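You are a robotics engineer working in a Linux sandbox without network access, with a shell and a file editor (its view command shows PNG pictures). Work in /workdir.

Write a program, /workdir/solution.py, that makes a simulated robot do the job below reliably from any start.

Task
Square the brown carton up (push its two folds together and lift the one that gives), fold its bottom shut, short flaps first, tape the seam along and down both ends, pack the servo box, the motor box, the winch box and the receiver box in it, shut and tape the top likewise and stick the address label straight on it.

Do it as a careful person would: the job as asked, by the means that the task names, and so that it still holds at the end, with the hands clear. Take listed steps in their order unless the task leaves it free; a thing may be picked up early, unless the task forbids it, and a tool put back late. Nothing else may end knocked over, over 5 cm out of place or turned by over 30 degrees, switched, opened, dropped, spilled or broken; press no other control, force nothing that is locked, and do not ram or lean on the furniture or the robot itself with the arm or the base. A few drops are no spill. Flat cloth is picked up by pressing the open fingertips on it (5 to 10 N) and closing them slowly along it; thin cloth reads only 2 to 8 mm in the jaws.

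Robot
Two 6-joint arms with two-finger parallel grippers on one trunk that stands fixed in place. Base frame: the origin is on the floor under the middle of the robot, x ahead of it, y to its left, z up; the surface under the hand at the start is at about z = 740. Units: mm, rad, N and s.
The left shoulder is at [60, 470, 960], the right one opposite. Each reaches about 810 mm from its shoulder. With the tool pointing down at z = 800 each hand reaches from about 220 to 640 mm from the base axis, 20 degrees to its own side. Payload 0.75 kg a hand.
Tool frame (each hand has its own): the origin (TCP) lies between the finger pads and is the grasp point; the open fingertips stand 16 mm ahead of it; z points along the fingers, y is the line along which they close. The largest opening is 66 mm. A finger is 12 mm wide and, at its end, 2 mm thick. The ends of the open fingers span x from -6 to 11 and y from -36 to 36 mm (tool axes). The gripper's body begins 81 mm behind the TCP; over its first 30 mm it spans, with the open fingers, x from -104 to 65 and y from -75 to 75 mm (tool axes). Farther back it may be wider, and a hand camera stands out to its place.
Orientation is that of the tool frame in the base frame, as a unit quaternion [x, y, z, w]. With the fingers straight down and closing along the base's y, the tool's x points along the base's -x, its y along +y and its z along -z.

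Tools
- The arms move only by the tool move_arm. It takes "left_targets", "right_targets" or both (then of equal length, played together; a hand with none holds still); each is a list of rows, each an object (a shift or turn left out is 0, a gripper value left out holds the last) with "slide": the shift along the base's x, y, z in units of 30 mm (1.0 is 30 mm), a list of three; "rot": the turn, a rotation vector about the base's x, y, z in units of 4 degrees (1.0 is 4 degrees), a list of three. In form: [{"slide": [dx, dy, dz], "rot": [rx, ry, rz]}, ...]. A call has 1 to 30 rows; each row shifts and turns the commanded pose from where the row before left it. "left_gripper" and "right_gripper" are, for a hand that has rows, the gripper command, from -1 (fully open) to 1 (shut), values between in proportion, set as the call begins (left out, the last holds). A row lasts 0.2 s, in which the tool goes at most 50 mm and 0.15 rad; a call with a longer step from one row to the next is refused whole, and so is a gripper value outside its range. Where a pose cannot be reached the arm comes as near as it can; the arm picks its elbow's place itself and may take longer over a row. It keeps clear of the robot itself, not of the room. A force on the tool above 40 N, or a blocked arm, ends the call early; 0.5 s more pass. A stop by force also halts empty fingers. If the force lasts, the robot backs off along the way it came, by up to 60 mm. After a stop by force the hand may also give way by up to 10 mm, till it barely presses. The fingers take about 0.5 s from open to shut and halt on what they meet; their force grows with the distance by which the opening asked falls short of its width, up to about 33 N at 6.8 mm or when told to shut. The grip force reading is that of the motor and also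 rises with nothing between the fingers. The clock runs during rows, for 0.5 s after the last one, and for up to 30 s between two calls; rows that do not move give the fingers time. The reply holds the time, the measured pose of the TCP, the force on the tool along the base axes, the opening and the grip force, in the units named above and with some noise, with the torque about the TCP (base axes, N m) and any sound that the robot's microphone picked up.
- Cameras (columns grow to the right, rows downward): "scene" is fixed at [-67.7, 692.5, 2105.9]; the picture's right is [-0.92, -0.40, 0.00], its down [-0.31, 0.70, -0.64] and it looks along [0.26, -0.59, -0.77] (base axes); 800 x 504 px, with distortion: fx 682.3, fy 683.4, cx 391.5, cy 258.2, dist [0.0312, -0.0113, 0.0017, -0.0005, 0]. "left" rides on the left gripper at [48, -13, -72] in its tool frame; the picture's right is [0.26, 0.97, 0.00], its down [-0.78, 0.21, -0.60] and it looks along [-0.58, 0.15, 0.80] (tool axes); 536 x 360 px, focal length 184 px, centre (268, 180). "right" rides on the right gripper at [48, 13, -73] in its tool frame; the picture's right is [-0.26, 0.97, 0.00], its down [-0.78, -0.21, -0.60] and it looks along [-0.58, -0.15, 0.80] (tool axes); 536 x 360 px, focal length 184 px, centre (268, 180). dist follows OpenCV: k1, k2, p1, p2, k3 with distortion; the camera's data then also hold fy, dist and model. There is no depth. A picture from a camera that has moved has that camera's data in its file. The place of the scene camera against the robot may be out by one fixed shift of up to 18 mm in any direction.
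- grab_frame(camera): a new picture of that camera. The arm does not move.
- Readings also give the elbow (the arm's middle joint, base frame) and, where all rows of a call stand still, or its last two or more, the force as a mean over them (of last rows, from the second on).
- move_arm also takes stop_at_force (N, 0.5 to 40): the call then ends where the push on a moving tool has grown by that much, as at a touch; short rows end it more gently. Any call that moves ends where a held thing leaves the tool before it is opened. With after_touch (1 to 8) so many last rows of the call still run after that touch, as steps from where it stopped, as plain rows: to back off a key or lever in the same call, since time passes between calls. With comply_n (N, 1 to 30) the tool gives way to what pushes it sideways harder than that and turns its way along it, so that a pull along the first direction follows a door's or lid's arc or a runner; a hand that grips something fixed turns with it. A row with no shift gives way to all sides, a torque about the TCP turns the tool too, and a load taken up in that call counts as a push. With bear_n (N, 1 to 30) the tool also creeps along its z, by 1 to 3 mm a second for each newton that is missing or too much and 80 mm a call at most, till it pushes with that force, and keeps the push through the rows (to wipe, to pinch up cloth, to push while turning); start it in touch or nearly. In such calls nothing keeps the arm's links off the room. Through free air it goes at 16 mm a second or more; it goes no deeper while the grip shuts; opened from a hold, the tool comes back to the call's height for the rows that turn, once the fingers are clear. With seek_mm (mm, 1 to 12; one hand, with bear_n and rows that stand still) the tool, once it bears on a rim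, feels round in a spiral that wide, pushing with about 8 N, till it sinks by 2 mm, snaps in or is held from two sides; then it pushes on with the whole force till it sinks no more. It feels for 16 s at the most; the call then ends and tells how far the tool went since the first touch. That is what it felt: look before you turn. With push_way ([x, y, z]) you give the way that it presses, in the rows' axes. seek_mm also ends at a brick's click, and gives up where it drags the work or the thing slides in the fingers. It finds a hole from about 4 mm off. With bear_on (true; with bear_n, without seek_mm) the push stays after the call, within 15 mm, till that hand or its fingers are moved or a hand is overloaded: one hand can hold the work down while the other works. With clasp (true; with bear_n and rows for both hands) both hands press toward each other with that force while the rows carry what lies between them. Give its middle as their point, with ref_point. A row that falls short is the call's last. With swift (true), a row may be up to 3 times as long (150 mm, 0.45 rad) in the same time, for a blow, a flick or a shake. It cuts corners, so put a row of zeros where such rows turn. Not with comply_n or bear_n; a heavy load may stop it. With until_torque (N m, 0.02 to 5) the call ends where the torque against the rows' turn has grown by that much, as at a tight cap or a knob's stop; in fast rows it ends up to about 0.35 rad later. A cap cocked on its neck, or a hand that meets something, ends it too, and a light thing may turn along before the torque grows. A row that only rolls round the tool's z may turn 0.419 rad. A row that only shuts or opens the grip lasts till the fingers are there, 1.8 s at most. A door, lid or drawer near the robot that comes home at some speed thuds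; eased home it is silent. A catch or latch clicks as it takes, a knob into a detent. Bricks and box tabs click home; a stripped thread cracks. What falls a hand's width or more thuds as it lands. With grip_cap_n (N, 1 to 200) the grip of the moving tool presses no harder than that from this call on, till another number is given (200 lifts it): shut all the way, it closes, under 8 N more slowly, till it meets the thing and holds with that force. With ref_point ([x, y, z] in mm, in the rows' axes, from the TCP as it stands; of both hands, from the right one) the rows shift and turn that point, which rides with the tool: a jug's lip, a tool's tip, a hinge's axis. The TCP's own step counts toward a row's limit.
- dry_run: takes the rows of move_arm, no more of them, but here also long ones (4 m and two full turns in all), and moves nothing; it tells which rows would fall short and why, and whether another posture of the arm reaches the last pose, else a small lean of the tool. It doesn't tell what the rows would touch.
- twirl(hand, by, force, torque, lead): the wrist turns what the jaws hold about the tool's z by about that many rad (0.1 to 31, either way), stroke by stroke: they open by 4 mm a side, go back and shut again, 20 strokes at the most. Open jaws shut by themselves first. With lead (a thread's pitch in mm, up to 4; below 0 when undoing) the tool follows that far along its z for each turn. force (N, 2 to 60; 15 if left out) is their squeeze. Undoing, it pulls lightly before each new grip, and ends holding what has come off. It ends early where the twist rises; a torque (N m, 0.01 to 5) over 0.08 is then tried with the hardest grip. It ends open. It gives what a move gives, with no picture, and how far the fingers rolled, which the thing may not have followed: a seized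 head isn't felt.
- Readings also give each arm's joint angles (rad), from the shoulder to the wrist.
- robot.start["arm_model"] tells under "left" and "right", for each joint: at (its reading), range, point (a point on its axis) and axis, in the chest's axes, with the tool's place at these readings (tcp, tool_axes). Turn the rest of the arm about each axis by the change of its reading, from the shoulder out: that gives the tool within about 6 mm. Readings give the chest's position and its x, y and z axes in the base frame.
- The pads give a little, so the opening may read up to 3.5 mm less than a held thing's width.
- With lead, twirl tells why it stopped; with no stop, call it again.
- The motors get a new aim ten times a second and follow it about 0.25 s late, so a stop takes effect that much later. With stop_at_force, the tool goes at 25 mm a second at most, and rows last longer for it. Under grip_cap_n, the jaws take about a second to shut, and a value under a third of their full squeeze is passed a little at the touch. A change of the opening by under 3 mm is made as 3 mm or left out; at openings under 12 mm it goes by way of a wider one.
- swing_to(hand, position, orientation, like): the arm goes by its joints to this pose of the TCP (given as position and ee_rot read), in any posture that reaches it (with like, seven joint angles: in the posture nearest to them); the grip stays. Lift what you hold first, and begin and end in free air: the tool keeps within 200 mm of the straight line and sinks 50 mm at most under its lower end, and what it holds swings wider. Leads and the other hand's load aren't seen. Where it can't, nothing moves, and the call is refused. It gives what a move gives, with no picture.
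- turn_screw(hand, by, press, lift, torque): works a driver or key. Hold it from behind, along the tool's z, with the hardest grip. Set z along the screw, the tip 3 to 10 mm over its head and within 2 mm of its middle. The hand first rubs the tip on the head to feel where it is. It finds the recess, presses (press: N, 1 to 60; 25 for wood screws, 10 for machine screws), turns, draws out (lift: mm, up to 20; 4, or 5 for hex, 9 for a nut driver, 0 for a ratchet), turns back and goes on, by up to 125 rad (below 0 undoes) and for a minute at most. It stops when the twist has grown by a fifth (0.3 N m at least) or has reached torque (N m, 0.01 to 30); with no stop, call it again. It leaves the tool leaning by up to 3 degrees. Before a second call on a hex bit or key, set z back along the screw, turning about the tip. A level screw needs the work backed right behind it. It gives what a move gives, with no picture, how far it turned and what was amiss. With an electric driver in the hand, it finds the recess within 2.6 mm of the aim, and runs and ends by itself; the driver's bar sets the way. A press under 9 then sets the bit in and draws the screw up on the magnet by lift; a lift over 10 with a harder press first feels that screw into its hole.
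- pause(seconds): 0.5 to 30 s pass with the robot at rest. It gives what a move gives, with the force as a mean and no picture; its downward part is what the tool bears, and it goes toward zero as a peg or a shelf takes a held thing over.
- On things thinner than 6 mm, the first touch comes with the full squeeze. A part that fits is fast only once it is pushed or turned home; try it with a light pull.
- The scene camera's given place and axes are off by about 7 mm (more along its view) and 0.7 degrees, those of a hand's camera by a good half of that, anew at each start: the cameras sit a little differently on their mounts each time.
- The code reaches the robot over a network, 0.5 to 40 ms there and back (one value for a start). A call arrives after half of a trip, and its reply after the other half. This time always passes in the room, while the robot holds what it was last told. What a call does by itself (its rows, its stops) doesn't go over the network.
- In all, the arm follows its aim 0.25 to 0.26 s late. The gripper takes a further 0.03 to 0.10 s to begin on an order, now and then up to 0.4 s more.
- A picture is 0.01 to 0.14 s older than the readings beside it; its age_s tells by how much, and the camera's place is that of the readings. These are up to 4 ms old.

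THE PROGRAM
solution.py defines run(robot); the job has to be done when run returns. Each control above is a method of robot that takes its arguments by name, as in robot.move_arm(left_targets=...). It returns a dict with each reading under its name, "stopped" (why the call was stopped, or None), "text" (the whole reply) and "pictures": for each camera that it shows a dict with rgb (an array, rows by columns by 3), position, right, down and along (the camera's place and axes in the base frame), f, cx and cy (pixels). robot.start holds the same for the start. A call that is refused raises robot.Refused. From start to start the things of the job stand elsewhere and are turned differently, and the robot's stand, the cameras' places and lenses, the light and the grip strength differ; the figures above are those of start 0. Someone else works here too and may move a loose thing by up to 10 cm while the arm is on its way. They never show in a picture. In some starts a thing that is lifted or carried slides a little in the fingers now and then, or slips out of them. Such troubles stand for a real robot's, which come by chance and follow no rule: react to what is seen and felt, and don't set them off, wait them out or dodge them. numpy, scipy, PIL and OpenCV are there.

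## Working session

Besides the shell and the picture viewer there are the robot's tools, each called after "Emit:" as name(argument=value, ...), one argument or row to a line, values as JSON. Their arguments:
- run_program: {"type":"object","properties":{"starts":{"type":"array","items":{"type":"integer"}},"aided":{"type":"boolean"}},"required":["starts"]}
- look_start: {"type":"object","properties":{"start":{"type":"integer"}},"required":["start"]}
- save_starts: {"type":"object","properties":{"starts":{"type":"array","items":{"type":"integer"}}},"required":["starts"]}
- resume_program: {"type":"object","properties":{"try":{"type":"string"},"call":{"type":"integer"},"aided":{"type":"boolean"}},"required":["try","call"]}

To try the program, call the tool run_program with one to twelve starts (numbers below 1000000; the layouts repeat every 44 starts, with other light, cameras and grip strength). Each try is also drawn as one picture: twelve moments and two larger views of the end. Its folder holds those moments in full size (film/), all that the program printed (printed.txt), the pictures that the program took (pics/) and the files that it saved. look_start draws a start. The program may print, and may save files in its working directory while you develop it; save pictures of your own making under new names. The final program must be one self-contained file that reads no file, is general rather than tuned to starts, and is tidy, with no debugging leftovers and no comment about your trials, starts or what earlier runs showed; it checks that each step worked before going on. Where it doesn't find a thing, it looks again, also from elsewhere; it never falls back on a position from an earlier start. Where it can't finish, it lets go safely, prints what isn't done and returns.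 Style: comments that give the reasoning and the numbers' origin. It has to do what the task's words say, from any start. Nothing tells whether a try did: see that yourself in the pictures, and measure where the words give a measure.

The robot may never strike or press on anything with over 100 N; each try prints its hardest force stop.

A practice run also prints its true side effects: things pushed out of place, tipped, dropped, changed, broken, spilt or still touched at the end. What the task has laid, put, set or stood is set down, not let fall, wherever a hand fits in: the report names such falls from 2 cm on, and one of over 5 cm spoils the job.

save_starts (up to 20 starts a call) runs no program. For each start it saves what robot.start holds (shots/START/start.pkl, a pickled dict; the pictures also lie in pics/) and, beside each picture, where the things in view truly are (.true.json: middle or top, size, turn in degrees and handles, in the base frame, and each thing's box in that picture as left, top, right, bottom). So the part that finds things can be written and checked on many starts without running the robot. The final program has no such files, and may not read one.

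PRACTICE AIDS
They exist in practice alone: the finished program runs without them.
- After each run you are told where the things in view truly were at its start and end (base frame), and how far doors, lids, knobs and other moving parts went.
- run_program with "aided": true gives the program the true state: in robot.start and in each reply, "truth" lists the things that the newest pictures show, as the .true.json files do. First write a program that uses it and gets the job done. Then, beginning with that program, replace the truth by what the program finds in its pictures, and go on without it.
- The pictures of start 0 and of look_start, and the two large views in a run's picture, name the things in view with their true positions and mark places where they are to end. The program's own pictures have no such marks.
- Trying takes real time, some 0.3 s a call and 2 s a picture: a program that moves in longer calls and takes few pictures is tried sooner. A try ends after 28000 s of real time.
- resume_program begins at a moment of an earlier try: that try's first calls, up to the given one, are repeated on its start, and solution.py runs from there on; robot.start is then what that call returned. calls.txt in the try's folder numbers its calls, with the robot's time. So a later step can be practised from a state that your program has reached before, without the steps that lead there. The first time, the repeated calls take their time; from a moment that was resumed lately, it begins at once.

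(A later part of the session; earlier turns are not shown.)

```bash
cd /workdir && sed -n 480,950p src/p8_steps.py
```

```text
                and min(room.clearance(loaded.balls(q)) for q in track[3:]) > -job.leeway):
            return Plan(right, way, track[0], 0), Plan(right, way[::-1], track[-1], 0)
    raise Trouble('the right hand does not reach the tape gun')


def gun_at(job, place):
    return max(np.divide(job.pose('tape gun').gap(place), (25, 15 * RAD))) < 1


@patient
def take_gun(job):
    body, right, gun = job.body, job.right, job.pose('tape gun')
    body.hands({right: OPEN})
    path, = job.confirm('tape gun', job.enter(gun_way(job, gun, gun_grip(SLANT))[0]))
    body.go(right, path[1], step=10, within=2, grips={right: 56})
    body.go(right, path[2], step=3, grips={right: 0}, rest=3)
    if not 17 < right.width < 27:
        raise Trouble('the tape gun is not in the jaws')
    # Its place stays the same from strip to strip, unless someone has moved it.
    job.origin.setdefault('tape gun', job.home['tape gun'] if gun_at(job, job.home['tape gun']) else job.pose('tape gun'))
    job.take('tape gun', right, GUN_BALLS, gun_grip(SLANT).inv())
    body.carry(right, path[3:-1], step=7)
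    body.carry(right, path[-1:], step=12)
    job.track('tape gun', job.glance('tape gun'), 10)


def put_gun_back(job):
    """Sets the gun down the way that it was taken up. It may have slid in the jaws, so it is looked at on the way."""
    body, right, place = job.body, job.right, job.origin['tape gun']
    for _ in range(2):
        job.track('tape gun', job.glance('tape gun'), 10)
        path = job.enter(gun_way(job, place, job.held['tape gun'][1].inv())[1]).path
    body.carry(right, path[1:2], step=10)
    body.push(right, path[2:-2], step=7)
    body.go(right, path[-2], step=2, grips={right: 40}, rest=2)
    job.leave('tape gun', place)
    body.go(right, path[-1].shifted(Z * 30), step=12, grips={right: 56})


def return_gun(job):
    take_gun(job)
    put_gun_back(job)


def aimed(job, angle, x, z):
    """The tool's pose with the roller at (x, z) of the rim, and the gun pointing `angle` down from the seam."""
    K = job.carton.rim
    return placed(ROLLER, K.R @ ry(angle * RAD) @ rx(np.pi / 2), K([x, 0, z])) @ job.held['tape gun'][1].inv()


def tape_plan(job):
    way = [aimed(job, *stop) for stop in ((130, END + 45, -66), (130, END + 28, -66), (130, END, TOP), (86, 100, TOP),
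                                          (86, -END, TOP), (30, -END, 0), (30, -END, -45))]
    plan = job.plan(job.right, [way[:2]], beyond=way[2:])
    if min(abs(q[4]) for q in job.right.traced(plan.posture, between(way)) or [[0] * 6]) < 0.25:
        raise Trouble('the wrist would come straight along the seam')
    return plan


def run_tape(job, plan):
    """One strip: up the right end, along the seam and down the left end.

    A stop is the gun's angle and the roller's x and z. The gun twists in the jaws like a spring, so
    held aslant to the card it evens out the roller's push. The tape takes from about 4 N on.
    """
    body, left, right = job.body, job.left, job.right
    aside = 0

    def roll(way, force, *stops, step=7):
        """Gives what was heard. The push takes the soft arm off the seam by some 10 mm, which is made up for."""
        nonlocal aside
        K = job.carton.rim
        body.push(right, [aimed(job, *stop).shifted(-aside * K.R[:, 1]) for stop in stops], step=step,
                  bear_n=force, push_way=(K.R @ way).tolist())
        aside = np.clip(aside + K.local(job.pose('tape gun')(ROLLER))[1], -16, 16)
        return body.reply.get('heard', '')

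    def free(way, *stops):
        """Off the card. The push has left the arm's aim some 18 mm inside it, which is taken back first."""
        nonlocal aside
        right.lag, aside = np.zeros(6), 0
        body.carry(right, [right.pose.shifted(job.carton.rim.R @ way * -18)], within=None, step=7)
        for stop in stops:
            body.carry(right, [aimed(job, *stop)], step=7, within=3)

    job.enter(plan)
    views = [job.see(camera) for camera in ('scene', 'left', 'right')]
    job.track('carton', views, 4)
    job.track('tape gun', views, 8)
    body.carry(right, [aimed(job, 130, END + 28, -66), aimed(job, 130, END + 3, -66)], step=10)
    job.unchecked = True
    # The push builds up slowly, so the roller first stands for two seconds.
    roll(-X, 5, *[(130, END, -66)] * 10)
    roll(-X, 5, (130, END, 4), step=4)
    # The roller has to be well over the edge before it is pressed down, or it drops behind it and jams.
    free(-X, (120, END + 3, TOP + 4), (86, END - 31, TOP + 3))
    roll(-Z, 5.5, *[(86, END - 31, TOP)] * 7)
    for x in (65, 20, -20):
        roll(-Z, 5.5, (86, x, TOP))
    if right.width > 27:
        raise Trouble('the roller has jammed')

    # The tape now holds the flaps. The left hand makes way, and holds the carton beside the seam.
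    K = job.carton.rim
    job.lift_off(left)
    pin_down(job, K, ((-70, 62), (-50, 62)), leans((-60, -75, -90), (45, 55, 65), (0, 180), K.R))
    for x in (-70, 14 - END):
        roll(-Z, 5.5, (86, x, TOP))
    free(-Z, (70, 8 - END, TOP + 4), (45, -END - 4, TOP), (30, -END - 3, -2))
    # The twist takes the roller up to 25 mm lower than it is asked to go. It stands till tape is heard to come off the roll.
    for z in (-2, 2, 5):
        if 'rip' in roll(X, 5.5, *[(30, -END, z)] * 10):
            break
    roll(X, 5.5, (30, -END, -31), step=2.5)
    # Tipped forward, the gun brings its blade on to the tape.
    for angle in (40, 48, 54, 60, 66):
        if 'snap' in roll(X, 4, (angle, -END, -31), step=5):
            break
    free(X, (55, -END - 30, -38), (55, -END - 40, 40))
    body.carry(right, [aimed(job, 75, -END - 40, 110)], step=15)
    job.lift_off(left)
    retreat(body, left, Z * 35)


def pin_down(job, top, spots, axes=None):
    """The left fingertips press on one of these spots of a level face, and stay there.

    They lie side by side; one under the other, the lower one's thin end would dig into the card.
    """
    job.body.hands({job.left: 0})
    paths = [[placed(TIP, R, top([x, y, z])) for z in (35, 7)] for x, y in spots
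             for R in axes or leans((-55, -80, -105), (40, 52, 64), (0, 180))]
    job.body.go(job.left, job.reach(job.left, paths, job.everything(), []).path[1], step=8, within=2)
    job.bear(job.left, 20)


def tape_shows(job, view):
    """For three spots down each end and twelve along the seam: whether the view shows tape on them."""
    spots = [(side * (LONG + CARD) / 2, z) for side in (-1, 1) for z in (-12, -26, -40)] + [(x, CARD) for x in range(-110, 111, 20)]
    points = job.carton.rim([[(x, y, z) for y in (-12, 12, -40, 40)] for x, z in spots])
    pixels, depth = view.pixels(points), view.camera().local(points)[..., 2]
    clear = (np.abs(view.cast(job.things(), pixels.reshape(-1, 2))[0].reshape(depth.shape) - depth) < 12) & (sampled(view.clear, pixels) > 0.99)
    looks = sampled(cv2.blur(view.image, (3, 3)), pixels)
    orange, light = tint(looks).sum(-1), looks[..., 0]
    # Tape is more orange than the card beside it by 0.2 to 0.7, bare card by under 0.06. Only tape glares.
    return clear.all(1) & ((orange[:, :2].min(1) - orange[:, 2:].mean(1) > 0.12) | (light[:, :2].min(1) > 1.15 * light[:, 2:].max(1)))


def check_tape(job):
    """The hands look at the ends and the seam till tape has shown all along."""
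    K, shown, before = job.carton.rim, np.zeros(18, bool), job.carton
    job.carton = before.folded(dict.fromkeys(before.upper_flaps, np.pi / 2))
    job.taped.add(before.up)
    seam, end, askance = (40, 0, (15, 30), 0), (115, -15, (45, 55), 20), (115, -15, (40, 60), 45)
    # Half in the glare of a lamp, tape looks like card; so there are more views than it mostly takes.
    for arm, (x, z, tilts, aside) in zip((job.left, job.left, job.right, job.right, job.left, job.right),
                                         (seam, end, end, seam, askance, askance)):
        inward = K.yaw / RAD + 180 * (arm is job.right) - aside
        try:
            view = job.look(arm, K([-arm.side * x, 0, z]), (inward - 15, inward, inward + 15), tilts, (210, 270), gaze=10)
        except Trouble:
            continue
        job.track('carton', [view], 3)
        shown |= tape_shows(job, view)
        if shown.all():
            break
    job.unchecked = False
    # A gap in the strip is two spots long at the least; a single one may have been hidden.
    if shown[:6].all() and shown[6:].sum() > 10:
        job.sealed.add(before.up)
    elif shown[6:].sum() < 6:
        job.taped.remove(before.up)
        job.carton = before


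def shut_and_tape(job):
    fold_shut(job)
    for attempt in range(3):
        try:
            take_gun(job)
            plan = tape_plan(job)
            break
        except Trouble:
            if attempt == 2:
                raise
            let_go(job, job.right)
    run_tape(job, plan)
    put_gun_back(job)


# ---------------------------------------------------------------- turning the carton over

@patient
def slide_shut(job, place, yaw):
    """Both open hands clasp the shut carton's ends and take it along the table."""
    body = job.body
    line = job.carton.rim @ Pose((0, 0, -26))
    end = Pose(vec(*place, line.p[2]), rz(yaw - np.pi / 2))
    way = [line.toward(end, t) for t in (0, 0.33, 0.67, 1)]
    body.hands({arm: OPEN for arm in body.arms})
    plans = []
    for arm in body.arms:
        side, options = -arm.side, []
        for face, tilt, aslant in product((1, -1), (80, 70, 60, 50), (0, 18)):
            R = rx(side * aslant * RAD) @ ry(-side * tilt * RAD) @ frame(-side * X, y=face * Y)
            tool = placed(TIP, R, (side * (LONG / 2 + 10), 0, 0))
            off = tool.shifted(X * side * 14)
            options.append([way[0] @ off @ Pose((0, 0, -35)), way[0] @ off] + [step @ tool for step in way] + [end @ off])
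        plans.append(job.reach(arm, options))
    paths = dict(zip(body.arms, job.confirm('carton', *plans)))
    body.move({arm: path[1:3] for arm, path in paths.items()}, step=8)
    if body.move({arm: path[2:3] * 8 + path[3:-1] for arm, path in paths.items()}, step=12, press=body.arms, clasp=True, bear_n=3):
        raise Trouble('the hands were stopped while they held the carton')
    job.carton = job.carton.moved(end @ line.inv())
    for arm in body.arms:
        arm.lag = np.zeros(6)
    body.move({arm: path[-1:] for arm, path in paths.items()}, step=6)
    for arm in body.arms:
        retreat(body, arm, -60 * arm.pose.R[:, 2])


@patient
def lay_down(job, place):
    """Takes the near flap that the carton stands on by its right end, and lays the carton on its far wall.

    No other part of the shut carton fits the jaws. The inner finger pushes the short flap aside
    and wedges between the two, so the carton is pinned down while it goes in and comes out.
    """
    body, left, right = job.body, job.left, job.right
    carton = job.carton
    K = carton.rim
    edge = vec(*K([0, WIDE / 2 + CARD / 2, 0])[:2], TABLE)
    paths = []
    for yaw, tilt in product((5, -5, 15), (24, 30)):
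        way = tumbled(carton, edge, K.R[:, 1], place, yaw * RAD, ((5, 0.05), (20, 0.25), (45, 0.6), (70, 0.9), (90, 1)))
        grip = Pose(vec(*K([LONG / 2 - 8, -WIDE / 2, 0])[:2], TABLE + 42), K.R @ ry(-tilt * RAD) @ frame(-X, x=-Z))
        held = [step.pose @ carton.pose.inv() @ grip for step in way]
        paths.append([grip @ Pose((0, 0, -60)), grip @ Pose((0, 0, -40)), grip] + held + [held[-1] @ Pose((0, 0, -60))])
    body.hands({right: 34})
    plan = job.reach(right, paths)
    path, = job.confirm('carton', plan)
    pin_down(job, job.carton.rim, [(-85, -62)])
    body.go(right, path[1], step=10, within=2)
    body.go(right, path[2], step=4, within=3)
    pinch_flaps(job, right)
    job.lift_off(left)
    retreat(body, left, vec(-20, 150, 90))
    job.carton = job.carton.moved(path[-2] @ path[2].inv())
    body.carry(right, path[3:-1], within=None, step=10)
    pin_down(job, Pose(job.carton.middle + Z * (WIDE + CARD) / 2, rz(job.carton.yaw)), [(-25, 85)])
    body.grip(right, 16)
    body.go(right, path[-1], step=6)
    job.lift_off(left)
    retreat(body, left, vec(-20, 190, 110))


# ---------------------------------------------------------------- packing

def height(box):
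    return 2 * np.abs(box.pose.R[2]) @ box.half


def box_grips(box, slants):
    """Tool poses on a box, in its own frame. A slant leans the fingers toward the camera, about the jaws' line."""
    up = np.argmax(np.abs(box.pose.R[2]))
    point = box.pose.p + Z * max(box.half[up] - 14, 20 - box.half[up])
    return [box.pose.inv() @ Pose(point, frame(-Z, y=way * box.pose.R[:, k]) @ ry(slant * RAD))
            for k in range(3) if k != up and box.half[k] < 27 for way in (1, -1) for slant in slants]


def from_above(pose):
    return [pose.shifted(Z * 55), pose]


def free_slot(job):
    """The top of the lower of two stacks, in the rim's frame. The hand fits in only along the carton's middle line."""
    slots = [vec(54, 0, CARD - HIGH), vec(-54, 0, CARD - HIGH)]
    for name in job.packed:
        x, _, z = job.carton.rim.local(job.pose(name).p) + Z * height(job.block(name)) / 2
        if z > slots[int(x < 0)][2]:
            slots[int(x < 0)] = vec(np.sign(x) * np.clip(abs(x), 44, 64), 0, z)
    return min(slots, key=lambda slot: round(slot[2]))


def into_carton(job, box, grip):
    """The ways in which the hand can bring a box to its slot: along its fingers, with its back toward the middle."""
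    K, slot, hand = job.carton.rim, free_slot(job), box.pose @ grip
    under = Pose(box.pose.p - Z * height(box) / 2, frame(Z, y=hand.R[:, 1]))
    ends = [K @ Pose(slot, rz(flip)) @ under.inv() @ hand for flip in (0, np.pi)]
    return [[end.shifted(Z * 205 - K.R[:, 0] * slot[0] * 0.7), end] for end in ends]


def ease(plans):
    """How comfortable plans are, in mm of clearance; a nearly stretched arm or wrist counts as tight."""
    return min(min(plan.room, 3 + min(map(plan.arm.slack, plan.path)) / 8, 30 * abs(plan.posture[4])) for plan in plans)


def packing_plans(job, name, box):
    """The right hand's way to a box and from there into the carton."""
    others = job.room(without=[name]) + job.carton.blocks()

    def plans(grip):
        return (job.plan(job.right, [from_above(box.pose @ grip)], others, []),
                job.plan(job.right, into_carton(job, box, grip), job.everything(), [], enough=8))

    return max(possible(plans, box_grips(box, (8, 15, 22, -24, -32))), key=ease)


def relay_plans(job, name):
    """The left hand's way to a box and from there to a spot where the right hand can take it."""
    box, board = job.block(name), job.block('board')
    others = job.room(without=[name]) + job.carton.blocks()
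    long = box.pose.R[:, np.argmax(box.half * (np.abs(box.pose.R[2]) < 0.5))]
    R = rz(np.arctan(long[0] / long[1])) @ box.pose.R

    def plans(y):
        spot = vec(job.home['board'].p[0] - 60, y, TABLE)
        outside = np.max(np.abs(board.pose.local(spot)[:2]) - board.half[:2])
        there = Block(Pose(spot + Z * (height(box) / 2 + height(board) * (outside < 0)), R), 2 * box.half)
        if -25 < outside < 45 or any(np.linalg.norm((job.pose(n).p - spot)[:2]) < 85 for n in GOODS if n != name):
            raise Trouble('there is no free spot for the %s' % name)
        onward = ease(packing_plans(job, name, there))
        both = max(possible(lambda grip: [job.plan(job.left, [from_above(b.pose @ grip)], others, []) for b in (box, there)],
                            box_grips(box, (0, 18, 32, -18, -32, -45))), key=ease)
        return min(onward, ease(both)) - abs(y) / 200, both

    return max(possible(plans, np.arange(-125, 101, 25)), key=lambda found: found[0])[1]


def put_box_back(job, name):
    arm, pose = job.held[name]
    grip = job.origin[name] @ pose.inv()
    travel(job.body, arm, grip.shifted(Z * 55), job.everything(), margin=15, within=2)
    set_box_down(job, name, grip.shifted(Z * 55), grip)


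def set_box_down(job, name, above, end):
    body, arm = job.body, job.held[name][0]
    body.carry(arm, [end.toward(above, 0.5)], step=12)
    body.carry(arm, [end.shifted(Z * 6)], step=10)
    job.touch(arm)
    job.leave(name)
    body.grip(arm, min(OPEN, arm.width + 15))
    arm.lag = np.zeros(6)
    body.go(arm, end.toward(above, 0.5), above, step=12)


def carry_box(job, name, take, put):
    """Picks a box up and sets it down, along two planned paths."""
    body, arm, box = job.body, take.arm, job.block(name)
    if put.room < -job.leeway:
        raise Trouble('there is no room to put the %s down' % name)
    width = 2 * np.abs(take.path[1].R[:, 1] @ box.pose.R) @ box.half
    (above, grip), = job.confirm(name, job.enter(take))
    body.go(arm, grip, step=10, within=2)
    if abs(body.grip(arm, width - 7) - width) > 6:
        raise Trouble('the %s is not in the jaws' % name)
    job.origin[name] = job.pose(name)
    job.take(name, arm, np.array([[0, 0, 0, np.linalg.norm(box.half) - 6]]), take.path[1].inv() @ box.pose)
    body.carry(arm, [above], step=10)
    job.enter(put)
    above, end = job.confirm('carton', put)[0] if arm is job.right else put.path
    job.track(name, job.glance(name), 3)
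    set_box_down(job, name, above, end)


@patient
def pack_box(job, name):
    """What the right hand cannot reach with ease, the left one first brings nearer."""
    job.body.hands({arm: OPEN for arm in job.body.arms})
    try:
        plans = packing_plans(job, name, job.block(name))
    except Trouble:
        plans = None
    if plans and ease(plans) > (6 if name in job.origin else 9.5) - 2 * job.leeway:
        carry_box(job, name, *plans)
    else:
        job.park(job.right)
        carry_box(job, name, *relay_plans(job, name))
        retreat(job.body, job.left, vec(-20, 170, 130))


# ---------------------------------------------------------------- the label

LABEL = SIZES['label'][0]
BITE = 14.0      # how far the fingertips reach over the label's end
LABEL_BALLS = np.array([(x, y, -x / 6, 11) for x in (20, 60, 100) for y in (-30, 0, 30)])


def label_place(job):
    """The middle of the left top flap, along the seam."""
    return job.carton.rim @ Pose((0, WIDE / 4, CARD))


def laying(job, grip):
    """The way down, for a hand's pose on the label's near end. The far end lands first and then stays where it is."""
    third, slope, poses = LABEL / 3, 32 * RAD, []
    for droop, above in ((46, 25), (46, 0), (30, 0), (15, 0), (0, 0)):
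        near = third * (2 * ry(droop * RAD) + ry(slope)) @ -X + (LABEL / 2, 0, above)
        poses.append(label_place(job) @ Pose(near, ry(slope)) @ grip)
    return poses


@patient
def take_label(job):
    """Pinches the end that stands out of the feeder, and draws the label off."""
    body, left, feeder = job.body, job.left, job.pose('feeder')

    def plans(grip):
        low, shut = (feeder @ Pose((x - LABEL / 2, 0, z), ry(25 * RAD)) @ grip for x, z in ((1, 6), (3, 16)))
        take = [low.shifted(-feeder.R[:, 0] * 40), low, shut, shut.shifted(feeder.R @ vec(-100, 0, 70))]
        return job.plan(left, [take], job.everything(), []), job.plan(left, [laying(job, grip)]), grip

    grips = [placed(TIP, R, (BITE, 0, 0)) for R in leans((0, 12, -45, -36), [90], (90, 270))]
    take, _, grip = max(possible(plans, grips), key=lambda found: ease(found[:2]))
    body.hands({left: 22})
    path, = job.confirm('feeder', job.enter(take))
    body.go(left, path[1], step=6, within=1.5)
    body.go(left, path[2], step=3, grips={left: 0}, rest=3)
    job.take('loose label', left, LABEL_BALLS, grip.inv())
    body.go(left, path[3], step=6)


@patient
def stick_label(job):
    """The right fingertips stick the label's far end down, the left hand lets go, and the rest is pressed on."""
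    body, left, right = job.body, job.left, job.right

    def hover():
        return job.reach(left, [laying(job, job.held['loose label'][1].inv())])

    job.confirm('carton', hover())
    # The label is too thin to be felt in the jaws, and the left camera sees only its edge.
    views = [job.look(right, label_place(job)([0, 0, 50]), (110, 140, 170), (25, 45), (200, 260)), job.see('scene')]
    job.track('carton', views, 3)
    match = job.track('loose label', views, 4)
    if match.shown > 25 and match.part < 0.2:
        job.forget('loose label')
        raise Trouble('the label is not in the jaws')
    path, K = hover().path, label_place(job)
    body.go(left, path[1], step=5, within=1.5)
    body.go(left, *path[2:], step=4, within=1.5)
    job.forget('loose label')
    job.packed['label'] = job.carton.pose.inv() @ K
    body.hands({right: 0})
    press_label(job, 1)
    body.go(left, path[-1].shifted(Z * 5), step=2, grips={left: 13}, rest=3)
    body.go(left, path[-1].shifted(K.R @ vec(-30, 0, 9)), step=4)
    retreat(body, left, K.R @ vec(-30, 0, 60), vec(0, 120, 60))
    press_on(job, (0, -1))


def press_label(job, third):
    """Leaves the right fingertips pressing on one of the label's thirds."""
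    spot = job.pose('label') @ Pose((third * LABEL / 3, 0, 0))
    plan = job.reach(job.right, [[placed(TIP, R, spot([0, 0, z])) for z in (30, 5)]
                                 for R in leans((40, 70, 100), (0, 15, 30), (0, 90, 180, 270))])
    job.body.go(job.right, plan.path[1], step=8, within=2)
    job.bear(job.right, 8)


def press_on(job, thirds):
    job.body.hands({job.right: 0})
    for third in thirds:
        if job.right.bearing:
            job.lift_off(job.right)
        press_label(job, third)
    job.lift_off(job.right)
```

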